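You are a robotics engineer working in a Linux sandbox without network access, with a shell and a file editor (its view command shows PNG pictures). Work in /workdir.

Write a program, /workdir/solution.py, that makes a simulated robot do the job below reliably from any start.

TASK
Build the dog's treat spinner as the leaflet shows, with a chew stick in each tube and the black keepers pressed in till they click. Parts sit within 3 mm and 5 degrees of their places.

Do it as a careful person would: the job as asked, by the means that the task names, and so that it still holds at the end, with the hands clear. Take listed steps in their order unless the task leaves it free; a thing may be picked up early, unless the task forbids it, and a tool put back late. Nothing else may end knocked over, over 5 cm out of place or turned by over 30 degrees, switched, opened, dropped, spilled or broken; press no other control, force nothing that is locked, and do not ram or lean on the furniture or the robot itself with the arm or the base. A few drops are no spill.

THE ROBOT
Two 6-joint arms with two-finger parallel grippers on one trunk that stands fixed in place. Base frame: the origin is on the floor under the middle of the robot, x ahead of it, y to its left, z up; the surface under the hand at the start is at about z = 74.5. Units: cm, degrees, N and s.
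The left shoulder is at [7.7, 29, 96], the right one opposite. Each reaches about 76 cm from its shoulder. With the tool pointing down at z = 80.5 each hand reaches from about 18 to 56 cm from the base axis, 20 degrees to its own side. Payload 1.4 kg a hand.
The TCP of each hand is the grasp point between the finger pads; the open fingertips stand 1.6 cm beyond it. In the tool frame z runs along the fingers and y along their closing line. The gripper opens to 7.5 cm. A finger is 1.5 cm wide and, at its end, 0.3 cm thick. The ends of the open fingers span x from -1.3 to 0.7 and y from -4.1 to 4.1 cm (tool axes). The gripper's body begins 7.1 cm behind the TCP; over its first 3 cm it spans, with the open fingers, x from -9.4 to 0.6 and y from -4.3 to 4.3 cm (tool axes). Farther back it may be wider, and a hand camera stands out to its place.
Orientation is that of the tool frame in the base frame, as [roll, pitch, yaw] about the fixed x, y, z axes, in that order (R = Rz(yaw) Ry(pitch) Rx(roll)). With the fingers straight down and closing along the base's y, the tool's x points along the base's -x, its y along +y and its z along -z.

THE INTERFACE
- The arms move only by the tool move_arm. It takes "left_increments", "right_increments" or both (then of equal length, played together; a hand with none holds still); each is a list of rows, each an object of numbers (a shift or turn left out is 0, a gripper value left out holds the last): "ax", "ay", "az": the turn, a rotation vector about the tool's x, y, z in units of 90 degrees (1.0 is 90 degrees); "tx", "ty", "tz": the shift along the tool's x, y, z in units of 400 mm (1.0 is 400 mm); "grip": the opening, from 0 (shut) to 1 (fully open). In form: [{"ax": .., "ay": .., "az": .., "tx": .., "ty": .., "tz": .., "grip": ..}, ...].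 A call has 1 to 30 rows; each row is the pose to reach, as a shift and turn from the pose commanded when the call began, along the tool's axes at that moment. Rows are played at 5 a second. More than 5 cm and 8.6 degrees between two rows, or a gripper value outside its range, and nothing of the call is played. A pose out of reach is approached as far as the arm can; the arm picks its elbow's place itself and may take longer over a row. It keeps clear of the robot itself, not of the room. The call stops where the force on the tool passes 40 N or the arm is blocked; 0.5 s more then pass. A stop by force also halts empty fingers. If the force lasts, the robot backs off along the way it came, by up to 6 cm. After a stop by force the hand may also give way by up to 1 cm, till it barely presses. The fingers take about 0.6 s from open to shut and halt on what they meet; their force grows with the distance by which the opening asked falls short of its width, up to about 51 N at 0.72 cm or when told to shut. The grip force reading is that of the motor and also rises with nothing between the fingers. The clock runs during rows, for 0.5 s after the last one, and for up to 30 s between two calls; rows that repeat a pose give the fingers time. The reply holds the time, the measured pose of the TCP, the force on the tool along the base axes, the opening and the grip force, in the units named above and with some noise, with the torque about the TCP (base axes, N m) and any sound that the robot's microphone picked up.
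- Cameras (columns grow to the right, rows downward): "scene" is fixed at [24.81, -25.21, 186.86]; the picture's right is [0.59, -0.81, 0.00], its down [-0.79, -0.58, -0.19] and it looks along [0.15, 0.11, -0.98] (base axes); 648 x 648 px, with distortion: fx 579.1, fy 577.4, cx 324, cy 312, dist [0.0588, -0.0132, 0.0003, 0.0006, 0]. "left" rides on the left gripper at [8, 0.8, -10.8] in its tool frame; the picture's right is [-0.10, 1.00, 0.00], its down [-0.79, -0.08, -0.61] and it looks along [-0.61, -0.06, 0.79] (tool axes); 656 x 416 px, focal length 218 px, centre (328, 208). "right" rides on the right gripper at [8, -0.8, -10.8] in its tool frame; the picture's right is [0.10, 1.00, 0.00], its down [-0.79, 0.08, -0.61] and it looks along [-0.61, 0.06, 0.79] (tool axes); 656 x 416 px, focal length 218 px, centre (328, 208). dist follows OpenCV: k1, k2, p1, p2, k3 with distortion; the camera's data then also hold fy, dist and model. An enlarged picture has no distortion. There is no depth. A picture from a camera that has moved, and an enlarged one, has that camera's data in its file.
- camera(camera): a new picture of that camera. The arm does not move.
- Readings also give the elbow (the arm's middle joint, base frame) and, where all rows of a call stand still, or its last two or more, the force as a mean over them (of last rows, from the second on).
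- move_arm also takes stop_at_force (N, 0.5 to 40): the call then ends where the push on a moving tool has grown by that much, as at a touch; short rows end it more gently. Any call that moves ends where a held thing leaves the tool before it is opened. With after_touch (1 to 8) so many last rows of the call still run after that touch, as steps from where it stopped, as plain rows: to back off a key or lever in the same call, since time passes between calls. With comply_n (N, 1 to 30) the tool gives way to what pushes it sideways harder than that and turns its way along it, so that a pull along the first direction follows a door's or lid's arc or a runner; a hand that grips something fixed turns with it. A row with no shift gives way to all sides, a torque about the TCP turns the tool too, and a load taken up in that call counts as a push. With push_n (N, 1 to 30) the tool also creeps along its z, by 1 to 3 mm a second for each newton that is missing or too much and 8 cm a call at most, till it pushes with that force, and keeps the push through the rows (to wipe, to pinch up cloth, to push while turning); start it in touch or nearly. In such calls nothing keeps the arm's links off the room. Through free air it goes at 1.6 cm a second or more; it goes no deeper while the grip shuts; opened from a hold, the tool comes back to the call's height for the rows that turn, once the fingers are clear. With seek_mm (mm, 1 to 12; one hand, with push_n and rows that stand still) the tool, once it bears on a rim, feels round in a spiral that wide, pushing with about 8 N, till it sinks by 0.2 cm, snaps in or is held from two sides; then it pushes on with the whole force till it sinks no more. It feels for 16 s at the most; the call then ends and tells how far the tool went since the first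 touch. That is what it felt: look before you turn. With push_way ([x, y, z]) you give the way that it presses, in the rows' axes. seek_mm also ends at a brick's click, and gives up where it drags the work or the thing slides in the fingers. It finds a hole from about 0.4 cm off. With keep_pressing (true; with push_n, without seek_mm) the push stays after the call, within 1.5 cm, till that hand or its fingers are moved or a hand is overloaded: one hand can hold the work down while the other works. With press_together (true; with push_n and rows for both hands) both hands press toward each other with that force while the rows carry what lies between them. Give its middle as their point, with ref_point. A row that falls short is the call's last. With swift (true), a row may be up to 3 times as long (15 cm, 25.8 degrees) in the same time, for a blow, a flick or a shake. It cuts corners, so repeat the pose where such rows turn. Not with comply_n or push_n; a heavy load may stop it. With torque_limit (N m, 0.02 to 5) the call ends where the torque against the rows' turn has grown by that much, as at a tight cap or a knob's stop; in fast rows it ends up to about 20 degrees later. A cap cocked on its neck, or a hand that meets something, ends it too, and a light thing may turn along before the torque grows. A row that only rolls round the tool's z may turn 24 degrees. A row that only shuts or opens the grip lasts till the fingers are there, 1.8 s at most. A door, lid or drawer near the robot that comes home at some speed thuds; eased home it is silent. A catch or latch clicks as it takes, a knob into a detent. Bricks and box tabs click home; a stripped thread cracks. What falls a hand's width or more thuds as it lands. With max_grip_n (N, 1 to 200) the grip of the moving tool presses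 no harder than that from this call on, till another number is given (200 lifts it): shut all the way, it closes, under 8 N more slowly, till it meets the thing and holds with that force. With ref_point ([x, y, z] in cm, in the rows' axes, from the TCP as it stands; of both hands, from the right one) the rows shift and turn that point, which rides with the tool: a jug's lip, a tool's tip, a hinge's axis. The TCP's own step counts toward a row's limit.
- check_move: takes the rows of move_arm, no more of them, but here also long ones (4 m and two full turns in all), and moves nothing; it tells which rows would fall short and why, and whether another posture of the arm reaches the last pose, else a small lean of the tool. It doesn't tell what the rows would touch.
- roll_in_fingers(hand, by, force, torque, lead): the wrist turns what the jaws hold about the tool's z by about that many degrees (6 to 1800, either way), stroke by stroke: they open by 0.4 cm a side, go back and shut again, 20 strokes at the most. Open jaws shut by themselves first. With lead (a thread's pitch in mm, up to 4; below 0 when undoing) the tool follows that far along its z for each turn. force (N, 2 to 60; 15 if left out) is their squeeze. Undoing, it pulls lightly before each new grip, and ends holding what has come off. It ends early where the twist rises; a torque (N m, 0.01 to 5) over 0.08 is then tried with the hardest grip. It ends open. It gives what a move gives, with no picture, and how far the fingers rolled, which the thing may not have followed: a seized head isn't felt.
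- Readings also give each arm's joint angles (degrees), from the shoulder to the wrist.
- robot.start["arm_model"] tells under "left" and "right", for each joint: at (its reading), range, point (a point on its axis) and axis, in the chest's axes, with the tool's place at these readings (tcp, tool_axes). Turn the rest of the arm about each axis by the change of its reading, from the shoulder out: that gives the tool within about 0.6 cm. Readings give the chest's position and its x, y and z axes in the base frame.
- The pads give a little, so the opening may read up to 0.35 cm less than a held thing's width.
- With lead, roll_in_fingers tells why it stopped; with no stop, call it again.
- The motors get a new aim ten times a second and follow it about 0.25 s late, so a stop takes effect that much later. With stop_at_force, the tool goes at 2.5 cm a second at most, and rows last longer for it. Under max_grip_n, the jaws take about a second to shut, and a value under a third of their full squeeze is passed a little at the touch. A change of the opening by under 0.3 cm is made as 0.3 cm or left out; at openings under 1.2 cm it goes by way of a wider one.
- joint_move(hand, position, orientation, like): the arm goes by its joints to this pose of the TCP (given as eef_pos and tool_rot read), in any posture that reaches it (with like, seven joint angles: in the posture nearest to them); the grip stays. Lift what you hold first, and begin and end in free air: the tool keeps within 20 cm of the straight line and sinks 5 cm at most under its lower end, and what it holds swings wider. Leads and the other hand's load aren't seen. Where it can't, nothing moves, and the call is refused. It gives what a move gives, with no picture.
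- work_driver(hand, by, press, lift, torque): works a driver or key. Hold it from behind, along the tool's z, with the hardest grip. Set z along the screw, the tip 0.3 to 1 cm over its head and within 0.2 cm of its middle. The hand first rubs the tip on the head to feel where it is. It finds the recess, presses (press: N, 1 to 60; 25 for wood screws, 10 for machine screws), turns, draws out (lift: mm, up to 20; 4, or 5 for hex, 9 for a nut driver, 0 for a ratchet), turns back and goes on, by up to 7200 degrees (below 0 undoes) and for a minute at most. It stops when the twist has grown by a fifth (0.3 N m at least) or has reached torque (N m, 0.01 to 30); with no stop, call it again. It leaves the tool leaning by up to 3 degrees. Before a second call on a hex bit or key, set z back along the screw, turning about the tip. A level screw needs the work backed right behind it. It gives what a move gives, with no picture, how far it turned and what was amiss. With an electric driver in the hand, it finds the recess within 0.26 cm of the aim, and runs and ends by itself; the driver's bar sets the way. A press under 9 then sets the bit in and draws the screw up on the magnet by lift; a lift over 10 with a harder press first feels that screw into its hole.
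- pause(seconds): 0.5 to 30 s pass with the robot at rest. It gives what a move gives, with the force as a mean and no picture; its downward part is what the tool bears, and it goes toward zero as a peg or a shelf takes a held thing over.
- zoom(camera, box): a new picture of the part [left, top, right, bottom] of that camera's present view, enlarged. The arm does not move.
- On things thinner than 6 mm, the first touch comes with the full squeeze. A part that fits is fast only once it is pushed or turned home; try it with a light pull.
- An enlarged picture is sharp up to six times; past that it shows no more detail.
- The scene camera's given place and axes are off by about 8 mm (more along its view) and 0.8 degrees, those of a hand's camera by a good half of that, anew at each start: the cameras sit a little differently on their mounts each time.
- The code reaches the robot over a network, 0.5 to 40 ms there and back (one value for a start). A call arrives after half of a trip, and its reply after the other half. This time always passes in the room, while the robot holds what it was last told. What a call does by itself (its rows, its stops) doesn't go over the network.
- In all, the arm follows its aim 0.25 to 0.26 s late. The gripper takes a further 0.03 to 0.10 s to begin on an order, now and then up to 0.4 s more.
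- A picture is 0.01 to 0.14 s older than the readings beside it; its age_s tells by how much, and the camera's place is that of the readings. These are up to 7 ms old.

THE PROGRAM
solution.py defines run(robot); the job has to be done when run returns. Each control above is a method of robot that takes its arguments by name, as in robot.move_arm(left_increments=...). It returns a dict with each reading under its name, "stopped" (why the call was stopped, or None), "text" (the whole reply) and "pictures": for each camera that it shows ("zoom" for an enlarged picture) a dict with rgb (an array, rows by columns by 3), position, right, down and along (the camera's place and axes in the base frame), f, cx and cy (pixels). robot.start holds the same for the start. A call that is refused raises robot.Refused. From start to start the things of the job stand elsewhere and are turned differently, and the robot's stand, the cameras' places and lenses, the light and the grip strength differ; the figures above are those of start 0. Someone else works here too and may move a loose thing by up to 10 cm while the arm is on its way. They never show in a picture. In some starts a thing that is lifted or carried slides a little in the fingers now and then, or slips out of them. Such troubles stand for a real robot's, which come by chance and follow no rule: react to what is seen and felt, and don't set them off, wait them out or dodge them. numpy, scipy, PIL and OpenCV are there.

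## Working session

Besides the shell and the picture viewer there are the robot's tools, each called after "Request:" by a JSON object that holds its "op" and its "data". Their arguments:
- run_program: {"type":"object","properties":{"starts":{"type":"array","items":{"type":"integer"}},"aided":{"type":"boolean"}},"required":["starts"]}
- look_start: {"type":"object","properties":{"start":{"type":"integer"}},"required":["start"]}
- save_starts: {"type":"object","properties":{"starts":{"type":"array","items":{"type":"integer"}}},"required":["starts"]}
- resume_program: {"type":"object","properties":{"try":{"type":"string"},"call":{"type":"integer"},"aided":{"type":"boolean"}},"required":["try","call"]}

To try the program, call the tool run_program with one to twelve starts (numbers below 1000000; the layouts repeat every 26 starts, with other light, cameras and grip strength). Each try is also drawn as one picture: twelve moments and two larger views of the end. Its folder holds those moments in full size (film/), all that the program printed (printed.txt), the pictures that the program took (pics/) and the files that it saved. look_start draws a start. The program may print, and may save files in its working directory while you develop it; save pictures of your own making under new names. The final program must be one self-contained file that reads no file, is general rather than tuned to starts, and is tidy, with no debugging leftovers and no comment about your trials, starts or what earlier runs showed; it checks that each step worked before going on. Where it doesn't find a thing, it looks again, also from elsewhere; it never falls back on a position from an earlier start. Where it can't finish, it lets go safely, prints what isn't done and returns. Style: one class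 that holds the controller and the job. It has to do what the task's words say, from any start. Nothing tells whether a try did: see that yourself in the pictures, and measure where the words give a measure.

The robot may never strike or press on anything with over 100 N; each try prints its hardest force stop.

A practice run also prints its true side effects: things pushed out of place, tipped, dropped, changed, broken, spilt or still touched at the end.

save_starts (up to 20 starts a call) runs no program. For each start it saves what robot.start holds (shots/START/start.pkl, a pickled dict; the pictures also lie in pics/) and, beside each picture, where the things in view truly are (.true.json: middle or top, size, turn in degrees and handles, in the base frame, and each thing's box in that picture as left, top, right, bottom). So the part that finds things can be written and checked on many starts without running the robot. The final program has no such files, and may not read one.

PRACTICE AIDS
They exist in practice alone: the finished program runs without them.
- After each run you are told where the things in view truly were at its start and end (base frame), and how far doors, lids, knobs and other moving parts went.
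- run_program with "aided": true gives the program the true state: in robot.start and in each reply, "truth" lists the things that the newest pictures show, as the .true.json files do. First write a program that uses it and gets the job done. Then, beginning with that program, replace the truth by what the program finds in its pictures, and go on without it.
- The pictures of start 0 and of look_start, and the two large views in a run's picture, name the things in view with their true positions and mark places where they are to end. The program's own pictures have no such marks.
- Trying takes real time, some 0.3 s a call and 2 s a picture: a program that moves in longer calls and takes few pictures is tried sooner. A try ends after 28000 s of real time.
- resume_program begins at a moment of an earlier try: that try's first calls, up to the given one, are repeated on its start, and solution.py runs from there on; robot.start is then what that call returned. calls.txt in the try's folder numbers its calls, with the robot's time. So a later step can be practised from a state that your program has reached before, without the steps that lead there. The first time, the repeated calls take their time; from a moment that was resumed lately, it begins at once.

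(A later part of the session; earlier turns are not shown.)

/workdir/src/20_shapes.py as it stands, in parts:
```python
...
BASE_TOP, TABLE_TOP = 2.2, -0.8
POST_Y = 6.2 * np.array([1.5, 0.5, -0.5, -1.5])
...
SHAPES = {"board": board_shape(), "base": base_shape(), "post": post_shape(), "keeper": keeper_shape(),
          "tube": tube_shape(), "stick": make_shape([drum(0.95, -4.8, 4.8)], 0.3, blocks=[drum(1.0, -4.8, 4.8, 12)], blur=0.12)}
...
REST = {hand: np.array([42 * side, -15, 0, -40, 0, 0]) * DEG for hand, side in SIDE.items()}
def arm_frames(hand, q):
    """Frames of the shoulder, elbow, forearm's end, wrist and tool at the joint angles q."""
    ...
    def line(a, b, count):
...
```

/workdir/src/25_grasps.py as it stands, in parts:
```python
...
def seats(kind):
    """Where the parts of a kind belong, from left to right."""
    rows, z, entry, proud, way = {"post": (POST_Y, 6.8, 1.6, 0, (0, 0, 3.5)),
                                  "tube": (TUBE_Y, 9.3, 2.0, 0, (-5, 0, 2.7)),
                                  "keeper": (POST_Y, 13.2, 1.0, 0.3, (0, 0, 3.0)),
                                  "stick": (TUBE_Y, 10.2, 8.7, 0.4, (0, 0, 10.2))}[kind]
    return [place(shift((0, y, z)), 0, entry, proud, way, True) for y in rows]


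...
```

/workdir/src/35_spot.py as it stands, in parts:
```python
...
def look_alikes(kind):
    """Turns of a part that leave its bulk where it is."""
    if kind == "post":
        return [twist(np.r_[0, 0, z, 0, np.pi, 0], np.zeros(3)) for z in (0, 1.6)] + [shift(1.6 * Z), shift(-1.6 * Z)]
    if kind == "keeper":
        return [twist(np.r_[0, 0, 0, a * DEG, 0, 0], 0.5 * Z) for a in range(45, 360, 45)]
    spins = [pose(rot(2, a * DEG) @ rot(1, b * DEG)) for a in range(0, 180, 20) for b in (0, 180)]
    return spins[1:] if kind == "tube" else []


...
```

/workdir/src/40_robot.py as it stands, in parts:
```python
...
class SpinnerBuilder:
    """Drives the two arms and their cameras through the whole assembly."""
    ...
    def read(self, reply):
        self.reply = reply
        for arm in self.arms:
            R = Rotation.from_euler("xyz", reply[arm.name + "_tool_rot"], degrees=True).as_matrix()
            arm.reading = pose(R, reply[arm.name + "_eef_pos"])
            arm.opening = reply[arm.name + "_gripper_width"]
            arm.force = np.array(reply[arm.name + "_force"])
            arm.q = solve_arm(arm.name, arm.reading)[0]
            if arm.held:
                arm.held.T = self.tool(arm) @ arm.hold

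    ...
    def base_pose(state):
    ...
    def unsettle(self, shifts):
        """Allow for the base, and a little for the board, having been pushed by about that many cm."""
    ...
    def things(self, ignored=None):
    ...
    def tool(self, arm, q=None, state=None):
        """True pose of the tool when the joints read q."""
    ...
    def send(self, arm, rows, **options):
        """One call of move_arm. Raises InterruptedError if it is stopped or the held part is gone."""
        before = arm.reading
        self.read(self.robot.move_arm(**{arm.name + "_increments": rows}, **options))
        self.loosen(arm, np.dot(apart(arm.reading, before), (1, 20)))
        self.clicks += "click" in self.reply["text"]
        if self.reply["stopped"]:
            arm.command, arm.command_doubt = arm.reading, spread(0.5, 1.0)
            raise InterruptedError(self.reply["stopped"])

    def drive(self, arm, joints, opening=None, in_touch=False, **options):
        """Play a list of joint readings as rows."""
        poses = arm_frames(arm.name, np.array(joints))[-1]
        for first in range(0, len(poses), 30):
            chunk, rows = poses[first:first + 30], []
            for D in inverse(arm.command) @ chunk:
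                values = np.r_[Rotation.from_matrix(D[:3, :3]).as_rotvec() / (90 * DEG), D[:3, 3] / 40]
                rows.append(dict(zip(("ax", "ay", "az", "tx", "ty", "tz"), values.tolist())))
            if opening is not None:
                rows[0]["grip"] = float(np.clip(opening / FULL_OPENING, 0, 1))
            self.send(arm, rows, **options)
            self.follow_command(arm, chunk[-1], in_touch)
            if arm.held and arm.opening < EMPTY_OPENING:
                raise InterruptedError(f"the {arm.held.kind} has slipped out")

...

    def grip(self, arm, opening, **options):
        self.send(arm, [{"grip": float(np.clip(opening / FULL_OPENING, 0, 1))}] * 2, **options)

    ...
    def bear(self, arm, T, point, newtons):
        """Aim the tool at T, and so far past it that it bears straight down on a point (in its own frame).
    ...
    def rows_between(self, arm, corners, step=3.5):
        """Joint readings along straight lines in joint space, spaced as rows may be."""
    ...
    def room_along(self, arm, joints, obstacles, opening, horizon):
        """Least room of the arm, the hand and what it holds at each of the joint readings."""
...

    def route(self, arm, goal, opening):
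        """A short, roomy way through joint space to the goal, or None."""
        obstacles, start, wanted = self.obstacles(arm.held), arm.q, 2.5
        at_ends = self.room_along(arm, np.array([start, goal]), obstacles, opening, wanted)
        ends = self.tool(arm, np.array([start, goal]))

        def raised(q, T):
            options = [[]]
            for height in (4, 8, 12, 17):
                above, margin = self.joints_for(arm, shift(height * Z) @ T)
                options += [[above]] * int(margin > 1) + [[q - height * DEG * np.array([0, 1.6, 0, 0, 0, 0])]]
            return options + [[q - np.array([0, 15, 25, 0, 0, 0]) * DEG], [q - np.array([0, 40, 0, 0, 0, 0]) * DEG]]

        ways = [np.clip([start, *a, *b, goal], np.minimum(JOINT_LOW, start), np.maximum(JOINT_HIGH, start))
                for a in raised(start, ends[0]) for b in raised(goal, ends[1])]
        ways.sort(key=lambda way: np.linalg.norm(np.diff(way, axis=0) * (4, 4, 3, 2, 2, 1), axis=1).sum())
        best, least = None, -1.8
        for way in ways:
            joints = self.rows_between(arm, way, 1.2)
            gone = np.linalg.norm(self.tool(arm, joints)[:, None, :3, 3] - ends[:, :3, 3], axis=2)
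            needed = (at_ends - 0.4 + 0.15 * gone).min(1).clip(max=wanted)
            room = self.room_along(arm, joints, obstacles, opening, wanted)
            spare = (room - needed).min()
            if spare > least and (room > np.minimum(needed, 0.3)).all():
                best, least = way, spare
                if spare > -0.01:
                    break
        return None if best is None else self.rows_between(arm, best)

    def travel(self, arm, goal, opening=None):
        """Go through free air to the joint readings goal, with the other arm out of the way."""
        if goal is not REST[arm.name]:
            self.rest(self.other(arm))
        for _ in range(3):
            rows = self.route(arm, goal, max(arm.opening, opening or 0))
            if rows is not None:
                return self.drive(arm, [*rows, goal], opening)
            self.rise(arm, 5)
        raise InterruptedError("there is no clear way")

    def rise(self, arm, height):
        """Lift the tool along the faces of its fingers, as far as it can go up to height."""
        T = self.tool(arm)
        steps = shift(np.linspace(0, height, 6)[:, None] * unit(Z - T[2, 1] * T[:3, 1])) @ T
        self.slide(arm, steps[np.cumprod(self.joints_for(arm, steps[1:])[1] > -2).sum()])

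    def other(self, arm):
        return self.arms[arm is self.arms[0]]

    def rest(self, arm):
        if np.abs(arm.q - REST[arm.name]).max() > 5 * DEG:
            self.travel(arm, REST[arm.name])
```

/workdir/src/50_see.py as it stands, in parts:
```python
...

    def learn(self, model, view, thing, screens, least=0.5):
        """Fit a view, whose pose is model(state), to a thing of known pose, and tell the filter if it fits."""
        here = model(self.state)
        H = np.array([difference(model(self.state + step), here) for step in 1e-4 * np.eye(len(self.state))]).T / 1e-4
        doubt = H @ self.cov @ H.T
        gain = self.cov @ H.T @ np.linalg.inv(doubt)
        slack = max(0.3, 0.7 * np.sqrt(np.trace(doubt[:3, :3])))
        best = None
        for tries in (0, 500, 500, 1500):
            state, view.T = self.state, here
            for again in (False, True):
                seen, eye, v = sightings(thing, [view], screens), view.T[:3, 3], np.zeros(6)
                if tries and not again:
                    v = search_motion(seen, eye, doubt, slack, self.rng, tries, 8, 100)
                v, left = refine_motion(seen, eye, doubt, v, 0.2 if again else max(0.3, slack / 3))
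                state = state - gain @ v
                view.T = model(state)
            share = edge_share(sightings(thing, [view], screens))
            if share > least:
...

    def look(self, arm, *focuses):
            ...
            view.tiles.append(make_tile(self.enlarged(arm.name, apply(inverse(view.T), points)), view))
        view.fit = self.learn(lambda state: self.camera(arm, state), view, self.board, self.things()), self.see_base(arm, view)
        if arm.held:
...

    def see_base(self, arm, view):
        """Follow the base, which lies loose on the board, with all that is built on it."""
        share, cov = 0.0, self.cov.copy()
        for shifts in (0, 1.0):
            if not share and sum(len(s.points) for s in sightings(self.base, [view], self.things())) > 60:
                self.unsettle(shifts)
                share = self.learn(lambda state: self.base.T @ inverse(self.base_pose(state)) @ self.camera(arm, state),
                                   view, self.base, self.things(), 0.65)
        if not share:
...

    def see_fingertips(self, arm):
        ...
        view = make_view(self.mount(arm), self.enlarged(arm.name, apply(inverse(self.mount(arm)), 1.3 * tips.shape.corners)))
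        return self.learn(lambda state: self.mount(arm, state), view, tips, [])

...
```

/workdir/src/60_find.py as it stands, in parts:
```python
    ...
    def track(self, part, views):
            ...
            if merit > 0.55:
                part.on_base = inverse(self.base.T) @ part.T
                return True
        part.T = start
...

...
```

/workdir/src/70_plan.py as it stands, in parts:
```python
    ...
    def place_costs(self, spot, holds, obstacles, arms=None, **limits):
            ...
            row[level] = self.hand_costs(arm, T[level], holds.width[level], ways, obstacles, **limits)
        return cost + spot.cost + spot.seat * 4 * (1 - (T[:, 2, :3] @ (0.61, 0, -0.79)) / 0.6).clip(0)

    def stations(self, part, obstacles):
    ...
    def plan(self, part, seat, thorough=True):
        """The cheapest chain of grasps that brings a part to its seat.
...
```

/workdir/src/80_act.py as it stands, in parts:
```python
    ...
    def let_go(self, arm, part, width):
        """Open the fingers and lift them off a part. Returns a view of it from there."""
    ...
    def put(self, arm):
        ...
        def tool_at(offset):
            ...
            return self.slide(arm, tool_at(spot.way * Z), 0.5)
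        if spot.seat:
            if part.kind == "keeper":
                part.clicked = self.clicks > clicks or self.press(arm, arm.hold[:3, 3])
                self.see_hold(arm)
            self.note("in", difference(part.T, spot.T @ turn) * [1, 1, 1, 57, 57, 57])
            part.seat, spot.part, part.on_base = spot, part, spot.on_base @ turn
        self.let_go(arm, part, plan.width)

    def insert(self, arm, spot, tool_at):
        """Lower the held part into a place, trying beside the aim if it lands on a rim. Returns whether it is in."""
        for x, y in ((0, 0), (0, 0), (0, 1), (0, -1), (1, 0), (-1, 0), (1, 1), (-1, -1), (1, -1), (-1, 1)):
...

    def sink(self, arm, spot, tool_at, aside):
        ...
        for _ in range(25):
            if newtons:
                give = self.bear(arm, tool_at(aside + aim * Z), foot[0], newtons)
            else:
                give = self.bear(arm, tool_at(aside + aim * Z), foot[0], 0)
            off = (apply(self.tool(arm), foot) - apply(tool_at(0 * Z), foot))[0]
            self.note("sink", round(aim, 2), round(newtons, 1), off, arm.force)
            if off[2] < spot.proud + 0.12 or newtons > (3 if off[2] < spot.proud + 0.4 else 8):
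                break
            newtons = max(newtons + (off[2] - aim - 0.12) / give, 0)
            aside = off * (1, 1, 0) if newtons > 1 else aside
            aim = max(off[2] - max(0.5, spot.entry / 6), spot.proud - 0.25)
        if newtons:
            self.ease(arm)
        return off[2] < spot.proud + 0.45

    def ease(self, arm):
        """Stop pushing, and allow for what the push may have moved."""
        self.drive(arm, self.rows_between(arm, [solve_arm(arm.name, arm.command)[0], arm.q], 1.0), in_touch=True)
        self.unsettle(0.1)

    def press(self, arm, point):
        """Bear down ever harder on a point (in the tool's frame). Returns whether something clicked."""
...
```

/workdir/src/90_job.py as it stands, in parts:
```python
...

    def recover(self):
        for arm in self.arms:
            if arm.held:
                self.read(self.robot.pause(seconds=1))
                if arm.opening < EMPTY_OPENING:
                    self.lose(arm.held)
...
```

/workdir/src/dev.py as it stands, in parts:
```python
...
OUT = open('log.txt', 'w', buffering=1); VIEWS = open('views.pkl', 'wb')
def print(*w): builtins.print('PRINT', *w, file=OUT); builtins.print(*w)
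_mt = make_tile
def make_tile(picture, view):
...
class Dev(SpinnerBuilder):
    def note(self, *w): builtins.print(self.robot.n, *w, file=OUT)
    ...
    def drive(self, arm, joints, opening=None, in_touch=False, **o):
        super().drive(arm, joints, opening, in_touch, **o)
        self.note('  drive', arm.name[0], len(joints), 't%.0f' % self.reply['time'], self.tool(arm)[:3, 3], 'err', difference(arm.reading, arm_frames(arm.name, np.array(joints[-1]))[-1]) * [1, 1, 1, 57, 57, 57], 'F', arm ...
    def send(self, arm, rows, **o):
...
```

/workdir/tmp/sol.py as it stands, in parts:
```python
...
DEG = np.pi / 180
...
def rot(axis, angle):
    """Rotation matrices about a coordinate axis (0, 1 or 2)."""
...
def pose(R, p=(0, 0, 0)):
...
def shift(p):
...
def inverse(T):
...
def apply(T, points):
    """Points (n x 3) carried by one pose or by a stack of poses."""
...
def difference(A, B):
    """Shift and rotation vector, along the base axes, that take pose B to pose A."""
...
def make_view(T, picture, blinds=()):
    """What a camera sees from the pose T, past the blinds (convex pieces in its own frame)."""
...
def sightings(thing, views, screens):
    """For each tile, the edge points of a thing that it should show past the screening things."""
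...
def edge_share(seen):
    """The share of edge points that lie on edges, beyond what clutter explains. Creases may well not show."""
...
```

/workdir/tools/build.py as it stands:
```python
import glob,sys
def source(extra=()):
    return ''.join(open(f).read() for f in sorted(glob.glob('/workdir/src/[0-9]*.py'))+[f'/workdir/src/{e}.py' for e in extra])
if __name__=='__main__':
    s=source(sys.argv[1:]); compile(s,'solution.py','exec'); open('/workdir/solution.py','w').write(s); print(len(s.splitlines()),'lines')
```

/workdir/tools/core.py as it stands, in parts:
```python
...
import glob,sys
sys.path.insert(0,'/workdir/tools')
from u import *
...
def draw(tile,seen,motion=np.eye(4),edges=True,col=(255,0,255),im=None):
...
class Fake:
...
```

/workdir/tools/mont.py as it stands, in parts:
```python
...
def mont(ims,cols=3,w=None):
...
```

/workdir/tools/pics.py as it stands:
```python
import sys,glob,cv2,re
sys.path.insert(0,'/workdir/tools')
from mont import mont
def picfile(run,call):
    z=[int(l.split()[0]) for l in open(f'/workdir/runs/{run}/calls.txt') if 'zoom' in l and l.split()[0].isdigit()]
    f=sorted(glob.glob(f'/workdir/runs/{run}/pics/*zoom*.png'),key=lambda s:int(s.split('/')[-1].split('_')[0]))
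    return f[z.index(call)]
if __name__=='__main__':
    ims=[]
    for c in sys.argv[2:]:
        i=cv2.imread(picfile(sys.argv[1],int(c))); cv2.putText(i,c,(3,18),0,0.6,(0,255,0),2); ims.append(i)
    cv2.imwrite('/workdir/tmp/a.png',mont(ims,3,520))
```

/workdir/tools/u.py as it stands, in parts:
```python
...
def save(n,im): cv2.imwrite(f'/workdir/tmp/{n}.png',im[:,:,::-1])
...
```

```bash
cd /workdir && cat > tools/ed.py <<'E'
def sub(f,old,new,count=1):
    p='/workdir/src/'+f+'.py'; s=open(p).read()
    assert s.count(old)>=1,('missing',f,old[:70]); assert count!=1 or s.count(old)==1,('many',f,old[:70])
    open(p,'w').write(s.replace(old,new))
def between(f,a,b,new):
    p='/workdir/src/'+f+'.py'; s=open(p).read(); i=s.index(a); j=s.index(b,i+1) if b else len(s)
    open(p,'w').write(s[:i]+new+s[j:])
E
python3 - <<'E'
import sys; sys.path.insert(0,'tools')
from ed import *
between('40_robot','    def route(self','        def raised','''    def route(self, arm, goal, opening):
        """A short, roomy way through joint space to the goal, or None.

        It comes as the rows before and after the place where the fingers go to the opening, short ones where it is tight.
        """
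        obstacles, start, wanted = self.obstacles(arm.held), arm.q, 2.5
        at_ends = np.r_[self.room_along(arm, start[None], obstacles, arm.opening, wanted),
                        self.room_along(arm, goal[None], obstacles, opening, wanted)]
        ends = self.tool(arm, np.array([start, goal]))

''')
between('40_robot','        best, least = None, -1.8','    def rise','''        best, least = None, -1.8
        for way in ways:
            joints = np.vstack([start, self.rows_between(arm, way, 1.2)])
            gone = np.linalg.norm(self.tool(arm, joints)[:, None, :3, 3] - ends[:, :3, 3], axis=2)
            needed = (at_ends - 0.4 + 0.15 * gone).min(1).clip(max=wanted)
            room = after = self.room_along(arm, joints, obstacles, arm.opening, wanted)
            if opening != arm.opening:
                after = self.room_along(arm, joints, obstacles, opening, wanted)
            k = np.argmax(np.minimum(room, after))
            room = np.r_[room[:k + 1], after[k + 1:]]
            spare = (room - needed).min()
            if spare > least and (room > np.minimum(needed, 0.3)).all() and after[k] > min(room[k] - 0.01, 0.3):
                time = np.cumsum(np.interp(room, (1.3, wanted), (1, 0.34))).astype(int)
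                kept = np.diff(time, prepend=-1) > 0
                best, least = ([*joints[:k][kept[:k]], joints[k]], [*joints[k:][kept[k:]], goal]), spare
                if spare > -0.01:
                    break
        return best

    def travel(self, arm, goal, opening=None):
        """Go through free air to the joint readings goal, with the other arm out of the way."""
        if goal is not REST[arm.name]:
            self.rest(self.other(arm))
        if opening is None or abs(opening - arm.opening) < 0.3:
            opening = arm.opening
        for _ in range(3):
            legs = self.route(arm, goal, opening)
            if legs and opening == arm.opening:
                return self.drive(arm, legs[0] + legs[1])
            if legs:
                self.drive(arm, legs[0][1:])
                return self.drive(arm, 3 * legs[0][-1:] + legs[1], opening)
            self.rise(arm, 5)
        raise InterruptedError("there is no clear way")

''')
sub('40_robot','''        if opening is None or abs(opening - arm.opening) < 0.3:
            opening = arm.opening
        for _ in range(3):
            legs = self.route(arm, goal, opening)
            if legs and opening == arm.opening:
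''','''        same = opening is None or abs(opening - arm.opening) < 0.3
        for _ in range(3):
            legs = self.route(arm, goal, arm.opening if same else opening)
            if legs and same:
''')
sub('40_robot','''        poses = arm_frames(arm.name, np.array(joints))[-1]
        for first in range(0, len(poses), 30):
            chunk, rows = poses[first:first + 30], []
''','''        for first in range(0, len(joints), 30):
            chunk, rows = arm_frames(arm.name, np.array(joints[first:first + 30]))[-1], []
''')
sub('40_robot','''        self.clicks += "click" in self.reply["text"]\n''','')
sub('40_robot','''        self.reply = reply
''','''        self.reply = reply
        self.clicks += any(line.startswith("heard") and ("snap" in line or "click" in line) for line in reply["text"].splitlines())
''')
sub('70_plan','''        return cost + spot.cost + spot.seat * 4 * (1 - (T[:, 2, :3] @ (0.61, 0, -0.79)) / 0.6).clip(0)
''','''        sight = apply(inverse(T @ self.arms[0].mount), [np.r_[spot.T[:2, 3], BASE_TOP]])[:, 0]
        out_of_view = np.interp(np.arctan2(-sight[:, 1], sight[:, 2]) / DEG, (30, 45), (0, 5))
        return cost + spot.cost + bool(spot.entry) * out_of_view
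''')
sub('25_grasps','(POST_Y, 13.2, 1.0, 0.3,','(POST_Y, 13.2, 1.0, 0,')
sub('35_spot','''for z in (0, 1.6)] + [shift(1.6 * Z), shift(-1.6 * Z)]''','''for z in (0, 1.6)] + [shift(1.6 * Z), shift(-1.6 * Z), *pose(rot(2, np.array([-50, -25, 25, 50]) * DEG))]''')
# landmarks
sub('50_see','def learn(self, model, view, thing, screens, least=0.5):\n        """Fit a view, whose pose is model(state), to a thing of known pose, and tell the filter if it fits."""\n',
 'def learn(self, model, view, marks, screens, least=0.5):\n        """Fit a view, whose pose is model(state), to things of known pose (marks), and tell the filter if it fits."""\n        def expected():\n            return [s for thing in marks for s in sightings(thing, [view], screens)]\n\n')
sub('50_see','seen, eye, v = sightings(thing, [view], screens),','seen, eye, v = expected(),')
sub('50_see','share = edge_share(sightings(thing, [view], screens))','share = edge_share(expected())')
sub('50_see','view, self.board, self.things())','view, [self.board], self.things())')
sub('50_see','view, self.base, self.things(), 0.65)','view, marks, self.things(), 0.65)')
sub('50_see','view, tips, [])','view, [tips], [])')
sub('50_see','''        share, cov = 0.0, self.cov.copy()
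''','''        share, cov = 0.0, self.cov.copy()
        marks = [self.base] + [part for part in self.parts if part.kind == "post" and part.done]
        shown = sum(len(s.points) for thing in marks for s in sightings(thing, [view], self.things()))
''')
sub('50_see','sum(len(s.points) for s in sightings(self.base, [view], self.things())) > 60','shown > 60')
between('80_act','        if spot.seat:\n            if part.kind == "keeper"','    def insert','''        if spot.seat:
            self.note("in", difference(part.T, spot.T @ turn) * [1, 1, 1, 57, 57, 57])
            part.on_base, part.clicks = spot.on_base @ turn, clicks
            if part.kind != "keeper" or self.clicks > clicks or self.press(arm, arm.hold[:3, 3]):
                part.seat, spot.part = spot, part
            else:
                part.failed.append((arm, self.tool(arm)))
        self.let_go(arm, part, plan.width)

''')
between('80_act','            if newtons:\n                give','            off =','''            give = self.bear(arm, tool_at(aside + aim * Z), foot[0], newtons)
''')
between('80_act','        if newtons:\n            self.ease',None,'''        if newtons:
            self.bear(arm, tool_at(off), foot[0], 0)
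            self.unsettle(0.1)
        return off[2] < spot.proud + 0.45

    def press(self, arm, point):
        """Bear down ever harder on a point (in the tool's frame), as long as it holds. Returns whether something clicked."""
        clicks, start, moved = self.clicks, self.tool(arm), -0.2 * Z
        try:
            for newtons in (0, 2, *range(5, 39, 3)):
                self.bear(arm, shift(moved) @ start, point, newtons)
                moved = apply(self.tool(arm) - start, [point])[0]
                self.note("press", newtons, moved, arm.force, self.clicks)
                if self.clicks > clicks or np.linalg.norm(arm.force) > 33 or np.linalg.norm(moved) > 0.6 + 0.06 * newtons:
                    break
        except InterruptedError as trouble:
            print("The press has ended:", trouble)
        self.bear(arm, shift(moved * (1, 1, 0)) @ start, point, 0)
        self.unsettle(0.1)
        return self.clicks > clicks
''')
sub('80_act','part.on_base, part.clicks = spot.on_base @ turn, clicks','part.on_base = spot.on_base @ turn')
sub('60_find','                part.on_base = inverse(self.base.T) @ part.T\n','')
sub('dev',"        self.note('  drive'","        if len(joints): self.note('  drive'")
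sub('dev',"def print(*w): builtins.print('PRINT', *w, file=OUT); builtins.print(*w)","def print(*w): builtins.print('PRINT', *w, file=OUT)")
sub('dev',"    def grip(self","""    def recover(self):
        self.troubles = getattr(self, 'troubles', 0) + 1
        if self.troubles > 6: raise SystemExit
        super().recover()
    def grip(self""")
E
python3 tools/build.py dev
cat > tools/rep.py <<'E'
import sys,re,glob
for pat in sys.argv[1:]:
  for d in sorted(glob.glob(f'/workdir/runs/{pat}*'),key=lambda s:int(s.split('start')[1])):
    L=open(d+'/log.txt').read().splitlines(); out=[]; snap=[]; ins=0
    for i,l in enumerate(L):
        w=l.split()
        if len(w)<2: continue
        if w[1]=='PLAN': out.append(f'{w[0]}{w[2][0]}{w[3][0].upper()}'); ins=0
        if w[1]=='put': out[-1]+='>'+('S' if w[2]=='True' else 'w')
        if w[1]=='sink' and w[3]=='0.0' and not L[i-2].split()[1]=='sink':
            ins+=1
            if ins>1: out[-1]+='*'
        if w[1]=='press' and 'snap' in L[i-2]: out[-1]+=f'({w[2]}N)'
        if w[1]=='INSPECT' and w[3]!='True': out.append('BAD')
        if w[1]=='track' and float(w[3])>0.55 and float(w[3])<0.65: out.append(f'[{w[0]}trk{w[3]}]')
        if w[0]=='PRINT': out.append('{'+re.sub(r'stopped in row \d+ |; the comm.*|The | is not where it was|\(the read.*','',l[6:])[:70]+'}')
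        if w[1]=='CRASH': out.append('CRASH '+' | '.join(x.strip() for x in L[-5:-2]))
        if w[1]=='END': out.append(f'END{w[0]} cpu{float(w[3]):.0f}')
    print(d.split('/')[-1]+':',*out)
E
```

```text
1633 lines
```

Request:
{"op": "run_program", "data": {"starts": [0,3], "aided": true}}

```text
start 0: the program ran to its end; ended at 360 s after 273 calls; force stops 0; side effects: none; picture: runs/015_start0/film.png
truly, at the start (base frame, cm): forked post middle [54.1, 8.8, 81.5], turned 98.0 degrees; forked post middle [34.3, 20.0, 76.7], turned 0.0 degrees; forked post middle [51.4, 21.4, 76.2], turned 82.0 degrees; forked post middle [53.7, 32.4, 76.2], turned -122.0 degrees; treat tube middle [44.7, -54.8, 76.4], turned -13.0 degrees; chew stick middle [38.2, -28.5, 80.1], turned -90.0 degrees; treat tube middle [53.7, -30.2, 80.0], turned -141.0 degrees; chew stick middle [38.2, -35.5, 80.1], turned -90.0 degrees; treat tube middle [52.7, -38.9, 80.0], turned 133.0 degrees; chew stick middle [38.2, -42.5, 80.1], turned -90.0 degrees; axle keeper middle [32.9, 34.9, 75.7], turned 100.0 degrees; axle keeper middle [35.6, 5.3, 76.2], turned 93.0 degrees; axle keeper middle [57.5, 12.2, 76.2], turned -69.0 degrees; axle keeper middle [38.2, 13.2, 76.6], turned -90.0 degrees; spinner base middle [50.7, -7.5, 76.4], turned -90.0 degrees; spinner work board middle [50.7, -7.5, 75.9], turned -90.0 degrees
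truly, at the end (base frame, cm): forked post middle [60.0, -23.4, 76.2], turned -167.0 degrees; forked post middle [50.7, -16.8, 82.1], turned 90.0 degrees; forked post middle [50.7, -4.4, 82.1], turned -90.0 degrees; forked post middle [50.7, -10.6, 82.1], turned -90.0 degrees; treat tube middle [44.7, -54.8, 76.4], turned -13.0 degrees; chew stick middle [38.2, -28.5, 80.1], turned -90.0 degrees; treat tube middle [53.7, -30.2, 80.0], turned -143.0 degrees; chew stick middle [38.2, -35.5, 80.1], turned -90.0 degrees; treat tube middle [52.7, -38.9, 80.0], turned 133.0 degrees; chew stick middle [38.2, -42.5, 80.1], turned -90.0 degrees; axle keeper middle [32.9, 34.9, 75.7], turned 100.0 degrees; axle keeper middle [35.6, 5.3, 76.2], turned 93.0 degrees; axle keeper middle [57.5, 12.2, 76.2], turned -69.0 degrees; axle keeper middle [38.2, 13.2, 76.6], turned -90.0 degrees; tea towel middle [25.0, 70.2, 88.2], its own corners [[8.3, 81.5, 88.0], [8.5, 81.1, 88.2], [9.2, 81.2, 88.3], [9.6, 81.2, 88.6]], 27% lying open; ironing board middle [15.0, 70.0, 43.9], turned 0.0 degrees

start 3: the program ran to its end; ended at 319 s after 291 calls; force stops 0; side effects: none; picture: runs/015_start3/film.png
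truly, at the start (base frame, cm): forked post middle [45.8, 37.1, 77.4], turned 180.0 degrees; forked post middle [41.7, 39.2, 81.5], turned -90.0 degrees; forked post middle [32.5, 43.4, 77.3], turned -6.0 degrees; forked post middle [29.1, 31.9, 76.2], turned 8.0 degrees; treat tube middle [50.8, -26.4, 80.0], turned -116.0 degrees; chew stick middle [33.2, -13.5, 80.1], turned -90.0 degrees; treat tube middle [45.9, -16.2, 80.0], turned 145.0 degrees; chew stick middle [33.2, -20.5, 80.1], turned -90.0 degrees; treat tube middle [33.6, -35.4, 79.2], turned -148.0 degrees; chew stick middle [33.2, -27.5, 80.1], turned -90.0 degrees; axle keeper middle [25.6, 44.3, 75.4], turned 173.0 degrees; axle keeper middle [45.5, 41.8, 76.2], turned -10.0 degrees; axle keeper middle [41.6, 24.3, 76.2], turned 76.0 degrees; axle keeper middle [32.8, 17.3, 76.2], turned 138.0 degrees; spinner work board middle [45.7, 7.5, 75.9], turned -90.0 degrees; spinner base middle [45.7, 7.5, 76.4], turned -90.0 degrees
truly, at the end (base frame, cm): forked post middle [45.7, 4.3, 82.1], turned -91.0 degrees; forked post middle [45.7, -2.0, 82.1], turned -90.0 degrees; forked post middle [45.7, 10.5, 82.1], turned -89.0 degrees; forked post middle [29.1, 31.8, 76.2], turned 8.0 degrees; treat tube middle [50.8, -26.5, 80.0], turned -116.0 degrees; chew stick middle [33.2, -13.6, 80.1], turned -90.0 degrees; treat tube middle [45.9, -16.3, 80.0], turned 145.0 degrees; chew stick middle [33.2, -20.6, 80.1], turned -90.0 degrees; treat tube middle [33.6, -35.5, 79.2], turned -148.0 degrees; chew stick middle [33.2, -27.6, 80.1], turned -90.0 degrees; axle keeper middle [25.6, 44.3, 75.4], turned 173.0 degrees; axle keeper middle [45.5, 41.7, 76.2], turned -11.0 degrees; axle keeper middle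 [41.7, 24.3, 76.2], turned 75.0 degrees; axle keeper middle [32.8, 17.3, 76.2], turned 138.0 degrees; tea towel middle [20.0, 85.2, 88.2], its own corners [[3.3, 96.5, 88.0], [3.5, 96.1, 88.2], [4.2, 96.2, 88.3], [4.6, 96.2, 88.6]], 27% lying open
```

```bash
cd /workdir && python3 tools/rep.py 015
```

```text
015_start0: 33pR>S BAD {post.} 80pL>w 102pR>S** 163pL>w 185pL>S 217pL>w 240pL>S END273 cpu50
015_start3: 33pL>S 65pL>S 93pL>S*********>S*** END291 cpu35
```

```bash
cd /workdir && awk '$1>=42 && $1<=64' runs/015_start0/log.txt | cut -c1-150; echo; awk '$1>=111 && $1<=156' runs/015_start0/log.txt | grep -v drive| cut -c1-150; echo; awk '$1>=93 && $1<=150' runs/015_start3/log.txt | grep -v drive | cut -c1-150
```

```text
43 hold [0.92 0.  ] 0.75 [-0.03  0.01 -0.01  0.35  0.71 -0.27]
43 put True [ 0.  -9.3  6.8] [0. 0. 1.] tool z [ 0.87  0.01 -0.49]
44   drive r 15 t77 [-0.98 -9.22 10.55] err [-0.16  0.13 -0.33  0.02  0.51  0.12] F [ 0.9  0.  -1.5]
46 hold [0.89 0.96] 0.82 [ 0.   -0.   -0.01 -0.01  0.17 -0.03]
47   drive r 5 t79 [-0.96 -9.27  9.21] err [-0.09  0.03 -0.13  0.11  0.69 -0.13] F [ 0.3 -0.2  0.2]
49 hold [0.82 0.89] 0.84 [ 0.01 -0.    0.    0.02  0.31  0.03]
50   drive r 2 t80 [-0.91 -9.29  9.1 ] err [-0.04  0.02 -0.05  0.23  0.37  0.05] F [-0.3  0.3  1.2]
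51   drive r 2 t80 [-0.92 -9.46  8.57] err [-0.05 -0.15  0.23  0.09 -0.03 -0.01] F [-5.  -1.   7.2]
51 sink 1.1 0.0 [-0.05 -0.14  1.32] [-5.  -1.   7.2]
52   drive r 1 t81 [-0.71 -9.47  8.53] err [ 0.24 -0.15  0.56  0.03 -1.18 -0.68] F [-6.8 -2.2  8.1]
52 sink 0.82 0.3 [ 0.26 -0.18  1.29] [-6.8 -2.2  8.1]
53   drive r 1 t82 [-0.37 -9.52  8.55] err [ 0.57  0.06  0.95  0.48 -2.27 -0.8 ] F [-7.9 -0.9 10.6]
53 sink 0.79 1.2 [ 0.62 -0.21  1.32] [-7.9 -0.9 10.6]
54   drive r 2 t83 [-0.04 -9.52  8.57] err [ 0.85  0.17  1.34  0.65 -2.81 -0.15] F [-6.5  0.1 10.4]
54 sink 0.82 2.2 [ 0.9  -0.22  1.33] [-6.5  0.1 10.4]
55   drive r 2 t84 [ 0.21 -9.51  8.54] err [ 1.12  0.27  1.66  0.88 -3.91 -0.21] F [-5.7  0.7  9.6]
55 sink 0.83 3.2 [ 1.16 -0.22  1.3 ] [-5.7  0.7  9.6]
56   drive r 1 t84 [ 0.42 -9.5   8.53] err [ 1.34  0.35  2.01  1.16 -4.5  -0.29] F [-7.2 -0.6 10.9]
56 sink 0.8 4.1 [ 1.33 -0.21  1.29] [-7.2 -0.6 10.9]
57   drive r 1 t85 [ 0.54 -9.49  8.47] err [ 1.58  0.44  2.3   1.45 -5.65 -0.47] F [-4.9  0.9 10.8]
57 sink 0.79 5.1 [ 1.47 -0.2   1.23] [-4.9  0.9 10.8]
58   drive r 1 t86 [ 0.68 -9.51  8.42] err [ 1.85  0.48  2.6   1.7  -6.27 -0.64] F [-4.  -0.3 13.7]
58 sink 0.73 5.9 [ 1.6  -0.22  1.17] [-4.  -0.3 13.7]
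59   drive r 1 t87 [ 0.83 -9.52  8.38] err [ 2.13  0.56  2.9   2.05 -7.6  -0.83] F [-4.7 -0.3 12.6]
59 sink 0.67 6.7 [ 1.8  -0.22  1.14] [-4.7 -0.3 12.6]
60   drive r 1 t87 [ 0.78 -9.53  7.81] err [ 2.17  0.62  2.68  2.12 -6.89 -0.37] F [1.5 0.3 8.1]
60 sink 0.64 7.6 [ 1.56 -0.25  0.55] [1.5 0.3 8.1]
61   drive r 1 t88 [ 0.79 -9.51  7.7 ] err [ 2.24  0.63  2.96  2.36 -7.42 -0.32] F [-0.5 -0.5 11.2]
61 sink 0.05 7.1 [ 1.7  -0.18  0.45] [-0.5 -0.5 11.2]
62   drive r 1 t89 [ 0.97 -9.4   7.56] err [ 2.52  0.74  3.16  2.35 -8.16 -0.5 ] F [ 0.1 -0.6 10.2]
62 sink -0.05 7.8 [ 1.88 -0.1   0.31] [ 0.1 -0.6 10.2]
63   drive r 9 t91 [ 1.24 -9.43  7.85] err [ 0.23 -0.03  0.29  0.04 -0.67 -0.19] F [ 0.4 -0.7 -0.5]
63 in [ 2.11 -0.13  0.61  0.04 -0.67 -0.19]
64   grip 3.8 3.82 0.1 F [-0.3 -0.1  0.7]

112 hold [0.91 0.83] 0.92 [ 0.13 -0.01  0.02  0.05  0.21  0.07]
112 put True [ 0.03 -9.32  6.8 ] [0. 0. 1.] tool z [ 0.    0.64 -0.77]
116 hold [0.92 0.97] 0.91 [ 0.02  0.01 -0.05 -0.09 -0.16  0.1 ]
119 hold [0.85 0.97] 0.69 [ 0.01 -0.01 -0.02  0.22  0.58 -0.28]
121 sink 1.1 0.0 [-0.08  0.07  1.51] [-1.5 -1.   4.1]
122 sink 1.01 1.3 [-0.09  0.24  1.45] [-3.  -0.1  4.1]
123 sink 0.95 2.6 [-0.09  0.34  1.43] [ 1.3 -1.6  7.2]
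124 sink 0.93 4.2 [-0.06  0.56  1.3 ] [ 0.6 -1.2  9.6]
125 sink 0.8 5.2 [-0.07  0.72  1.26] [ 0.2 -2.1 10.2]
126 sink 0.76 6.7 [-0.09  0.78  1.18] [-0.3 -1.4 11.6]
127 sink 0.68 7.9 [-0.07  1.02  1.14] [ 1.5 -0.9 13.9]
128 sink 0.64 9.4 [-0.08  1.23  1.04] [-0.1 -0.3 14.9]
133 hold [0.9  0.97] 0.7 [-0.07 -0.03 -0.08  0.29 -1.39  0.17]
135 sink 1.1 0.0 [-0.05  0.21  1.51] [ 2.6 -3.3  4.5]
136 sink 1.01 1.2 [-0.1   0.3   1.42] [ 0.8 -2.9  7. ]
137 sink 0.92 2.4 [-0.1  0.4  1.4] [ 0.7 -2.4  6.8]
138 sink 0.9 3.9 [-0.09  0.64  1.29] [ 2.5 -2.1  7.7]
139 sink 0.79 5.0 [-0.09  0.8   1.22] [ 3.3 -2.4  9.7]
140 sink 0.72 6.3 [-0.1   1.01  1.12] [-2.5 -0.1  8.1]
141 sink 0.62 7.4 [-0.11  1.11  1.06] [-0.1 -0.1 11.1]
142 sink 0.56 8.8 [-0.08  1.2   1.01] [ 1.9  0.8 12.5]
147 hold [0.92 0.95] 0.35 [-0.08  0.01 -0.09 -0.47 -1.28  0.37]
147 hold [0.92 0.95] 0.94 [ -0.97  -0.01  -0.88   0.02 -14.34   0.2 ]
149 sink 1.1 0.0 [-0.01  0.02  1.03] [ 0.4  0.1 -0.6]
150 sink 0.53 0 [0.06 0.05 0.42] [-0.2  0.4  0.1]
151 sink -0.08 0 [0.03 0.12 0.18] [-1.4 -0.3  7. ]
152 sink -0.25 0.5 [0.02 0.07 0.13] [-1.6 -0.9  8.9]
153 sink -0.25 1.4 [ 0.02 -0.06  0.15] [-4.   1.6  7.1]
154 sink -0.25 2.3 [ 0.03 -0.06  0.11] [-5.4  2.  11.2]
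155 in [ 0.02 -0.    0.31 -0.   -0.46  0.23]
156   grip 4.6 4.61 0.0 F [ 0.4 -0.8  2.9]

93 track post 0.92 [ 0.04 -0.02 -0.05 -0.31 -0.16 -0.85]
93 INSPECT post True [0.96 0.92] [[ 0.04 -0.02 -0.05]] [-0.15  0.31 57.  ]
93 PLAN post left 4.3 4.0 [-13.19  35.93   2.02] z [-0.25  0.44 -0.86] x [-0.41  0.76  0.5 ] [[0.  0.4 0. ]]
96 track post 0.87 [ 0.01 -0.03  0.03  0.48  0.06  0.18]
99   grip 0 3.91 55.7 F [-2.  -0.2 -0.1]
102 hold [0.89 0.  ] 0.82 [-0.03  0.01 -0.04  0.06  0.31  0.22]
102 put True [-0.02  3.11  6.8 ] [0. 0. 1.] tool z [ 0.   -0.87 -0.5 ]
105 hold [0.87 0.94] 0.88 [ 0.   -0.01 -0.01  0.43  1.28  0.29]
108 hold [0.89 0.92] 0.9 [-0.01 -0.   -0.    0.24  0.21  0.12]
110 sink 1.1 0.0 [-0.03 -0.06  1.47] [-1.7  2.8  3.1]
111 sink 0.97 1.1 [-0.06 -0.08  1.41] [0.1 3.  6.6]
112 sink 0.91 2.6 [-0.06 -0.09  1.35] [1.1 5.5 9.5]
113 sink 0.85 4.0 [-0.09  0.08  1.15] [-2.3  3.1  8.8]
114 sink 0.65 4.8 [-0.1   0.1   1.12] [-1.7  4.8 11.3]
115 sink 0.62 6.3 [-0.09  0.17  1.04] [-0.2  5.8 13.8]
116 sink 0.54 7.7 [-0.1   0.16  1.01] [ 1.9  5.1 12.5]
117 sink 0.51 9.3 [-0.11  0.17  0.97] [ 1.7  6.6 16.6]
122 hold [0.91 0.92] 0.92 [ 0.   -0.01 -0.02  0.3   0.04 -0.02]
124 sink 1.1 0.0 [-0.1  -0.01  1.49] [-1.2  2.5  3.4]
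125 sink 0.99 1.2 [-0.14  0.    1.45] [1.  5.1 7.3]
126 sink 0.95 2.8 [-0.13  0.06  1.37] [-1.4  3.7  8. ]
127 sink 0.87 4.1 [-0.09  0.15  1.28] [ 2.3  3.9 10.1]
128 sink 0.78 5.4 [-0.1   0.18  1.19] [-1.3  3.6 11.5]
129 sink 0.69 6.7 [-0.1   0.18  1.15] [ 1.   5.  14.2]
130 sink 0.65 8.2 [-0.03  0.33  1.04] [ 0.4  4.1 16.6]
135 hold [0.93 0.93] 0.92 [-0.   -0.    0.    0.04  0.08  0.02]
137 sink 1.1 0.0 [-0.02  0.1   1.4 ] [-1.1  2.7  2.4]
138 sink 0.9 0.8 [-0.04  0.15  1.31] [-3.1  1.   5.1]
139 sink 0.81 2.1 [-0.06  0.15  1.26] [-1.4  3.7  8.2]
140 sink 0.76 3.6 [-0.05  0.15  1.19] [ 0.8  6.2 11.3]
141 sink 0.69 5.0 [-0.02  0.21  1.13] [-1.9  4.  10.2]
142 sink 0.63 6.4 [-0.05  0.26  1.05] [-2.2  5.4 13.2]
143 sink 0.55 7.8 [-0.05  0.28  1.04] [ 3.3  4.8 14.4]
144 sink 0.54 9.4 [-0.07  0.3   1.02] [ 2.4  5.1 15.7]
149 hold [0.92 0.91] 0.91 [ 0.    0.   -0.    0.04  0.05 -0.  ]
```

```bash
cd /workdir && awk '$1>=150' runs/015_start3/log.txt | grep -E "sink 1.1 |put| in " | cut -c1-100; tail -22 runs/015_start3/log.txt | cut -c1-130; cat >> tools/core.py <<'E'

import pics as _pics, functools
@functools.lru_cache(None)
def _files(run):
    z=[int(l.split()[0]) for l in open(f'/workdir/runs/{run}/calls.txt') if 'zoom' in l and l.split()[0].isdigit()]
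    f=sorted(glob.glob(f'/workdir/runs/{run}/pics/*zoom*.png'),key=lambda s:int(s.split('/')[-1].split('_')[0]))
    return dict(zip(z,f))
def records(run):
    out={}
    with open(f'/workdir/runs/{run}/views.pkl','rb') as f:
        while True:
            try: r=pickle.load(f); out[r['n']]=r
            except Exception: return out
def world(run,r):
    b=SpinnerBuilder(Fake(int(run.split('start')[1]))); b.state=r['state'].copy(); b.cov=r['before'][1].copy(); b.base.T=b.base_pose(b.state)
    for seat in itertools.chain(*b.seats.values()): seat.T=b.base.T@seat.on_base
    arm=b.arms[r['arm']=='right']; arm.q=r['q']; arm.opening=r['opening']; b.other(arm).q=REST[b.other(arm).name]
    for kind,colour,T,seat,held in r['parts']:
        p=Record(kind=kind,colour=colour,shape=SHAPES[kind],T=T,seat=None,done=False,failed=[],nudges=0); b.parts.append(p)
        if seat is not None:
            p.seat=min(b.seats[kind],key=lambda s:abs(s.on_base[1,3]-seat[1,3])); p.seat.part=p; p.done=True; p.on_base=inverse(b.base.T)@T
        if held: arm.held,arm.hold=p,r['hold']
    return b,arm
def getview(run,r):
    P=[dict(p,rgb=cv2.imread(_files(run)[p['call']])[:,:,::-1].copy()) for p in r['pics']]
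    v=make_view(r['T'],P[0],r['blinds']); v.tiles+=[make_tile(p,v) for p in P[1:]]; v.mat=r['mat']; v.fit=r['fit']; return v
def overlay(b,v,things=None,edges=False):
    seen=[s for t in things or b.things() for s in sightings(t,[v],b.things())]
    return [draw(t,seen,edges=edges) for t in v.tiles]
E
cat > tools/show.py <<'E'
import sys; sys.path.insert(0,'/workdir/tools')
from core import *
run=sys.argv[1]; R=records(run); ims=[]
for a in sys.argv[2:]:
    n=int(a.rstrip('wz')); r=R[min(k for k in R if k>=n)]; b,arm=world(run,r); o=overlay(b,getview(run,r))
    for i in (o[:1] if a[-1]=='w' else o[1:] if a[-1]=='z' else o): cv2.putText(i,a,(3,18),0,0.6,(0,255,0),2); ims.append(i)
save('a',mont(ims,2 if len(ims)<5 else 3,656 if len(ims)<5 else 520))
E
python3 tools/show.py 015_start3 108
```

```text
151 sink 1.1 0.0 [ 0.15 -0.34  1.54] [3.  1.3 2.1]
164 sink 1.1 0.0 [ 0.18 -0.16  1.5 ] [0.7 0.2 3.5]
177 sink 1.1 0.0 [-0.22 -0.12  1.48] [0.  0.7 2.9]
190 sink 1.1 0.0 [0.02 0.08 1.36] [-1.3  0.5  1.9]
204 sink 1.1 0.0 [-0.06 -0.38  1.49] [-0.6  2.1  4.8]
217 sink 1.1 0.0 [ 0.15 -0.43  1.53] [-0.7  1.3  3.7]
230 sink 1.1 0.0 [-0.06  0.11  1.35] [0.3 1.5 2.2]
240 put True [-0.1   3.07  6.8 ] [0. 0. 1.] tool z [ 0.03 -0.89 -0.46]
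248 sink 1.1 0.0 [ 0.03 -0.05  1.48] [-0.7  1.9  5. ]
262 sink 1.1 0.0 [ 0.2  -0.2   1.53] [0.3 0.7 3.8]
275 sink 1.1 0.0 [-0.    0.18  1.3 ] [0.1 0.8 1. ]
282 in [-0.05 -0.19  0.03  0.22 -0.    0.01]
276   drive l 1 t297 [-0.13  4.51  7.99] err [ 0.01 -0.02  0.1  -0.17 -0.12 -0.26] F [-0.3 -0.6  0.8]
276 sink 0.8 0.4 [-0.    0.24  0.82] [-0.3 -0.6  0.8]
277   drive l 1 t297 [-0.14  4.43  7.8 ] err [-0.02 -0.05  0.32 -0.15  0.07 -0.37] F [-3.2  1.1  3.8]
277 sink 0.32 0 [-0.03  0.13  0.63] [-3.2  1.1  3.8]
278   drive l 1 t298 [-0.22  4.37  7.73] err [-0.04 -0.23  0.61 -1.49 -0.43 -0.65] F [-0.3  2.6  6.2]
278 sink 0.13 0.9 [-0.07 -0.01  0.58] [-0.3  2.6  6.2]
279   drive l 2 t299 [-0.27  4.27  7.38] err [ 0.06 -0.32  0.61 -1.74 -1.02 -0.79] F [0.5 3.8 6.3]
279 sink 0.08 2.3 [-0.09 -0.03  0.22] [0.5 3.8 6.3]
280   drive l 1 t300 [-0.26  4.21  7.3 ] err [ 0.1  -0.38  0.88 -1.91 -0.91 -0.66] F [-2.7  4.  10. ]
280 sink -0.25 2.4 [-0.09 -0.1   0.14] [-2.7  4.  10. ]
281   drive l 1 t300 [-0.24  4.18  7.25] err [ 0.19 -0.52  1.08 -2.74 -1.06 -0.73] F [0.2 5.3 8.8]
281 sink -0.25 3.6 [-0.09 -0.14  0.09] [0.2 5.3 8.8]
282   drive l 3 t302 [-0.18  4.09  7.2 ] err [ 0.03 -0.05 -0.07  0.22 -0.    0.  ] F [ 0.1  1.9 -0.9]
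282 in [-0.05 -0.19  0.03  0.22 -0.    0.01]
283   grip 6.0 6.0 0.0 F [ 0.7 -0.3  0.3]
284   drive l 4 t304 [-0.09  4.   10.68] err [ 0.05 -0.06 -0.05 -0.1  -0.02  0.  ] F [ 0.1 -0.2 -1.3]
287   drive l 17 t309 [-1.86  0.14 19.09] err [-0.08  0.02  0.01 -0.34  0.27 -0.27] F [ 2.2 -1.1  0.1]
288   drive l 21 t314 [-9.79 -1.41 14.85] err [-0.07 -0.12  0.34 -0.33 -0.38 -0.33] F [-0.7  0.2  1.1]
290 track post 0.88 [-0.04 -0.02  0.   -0.5  -0.11  0.38]
290 INSPECT post True [0.85 0.92] [[-0.04 -0.02  0.  ]] [-0.12  0.5  57.  ]
291   drive l 25 t319 [-14.84  46.14  41.69] err [-0.08  0.06 -0.01  0.19  0.04  0.05] F [0.8 0.6 2.5]
291 END cpu 34.695647484
```

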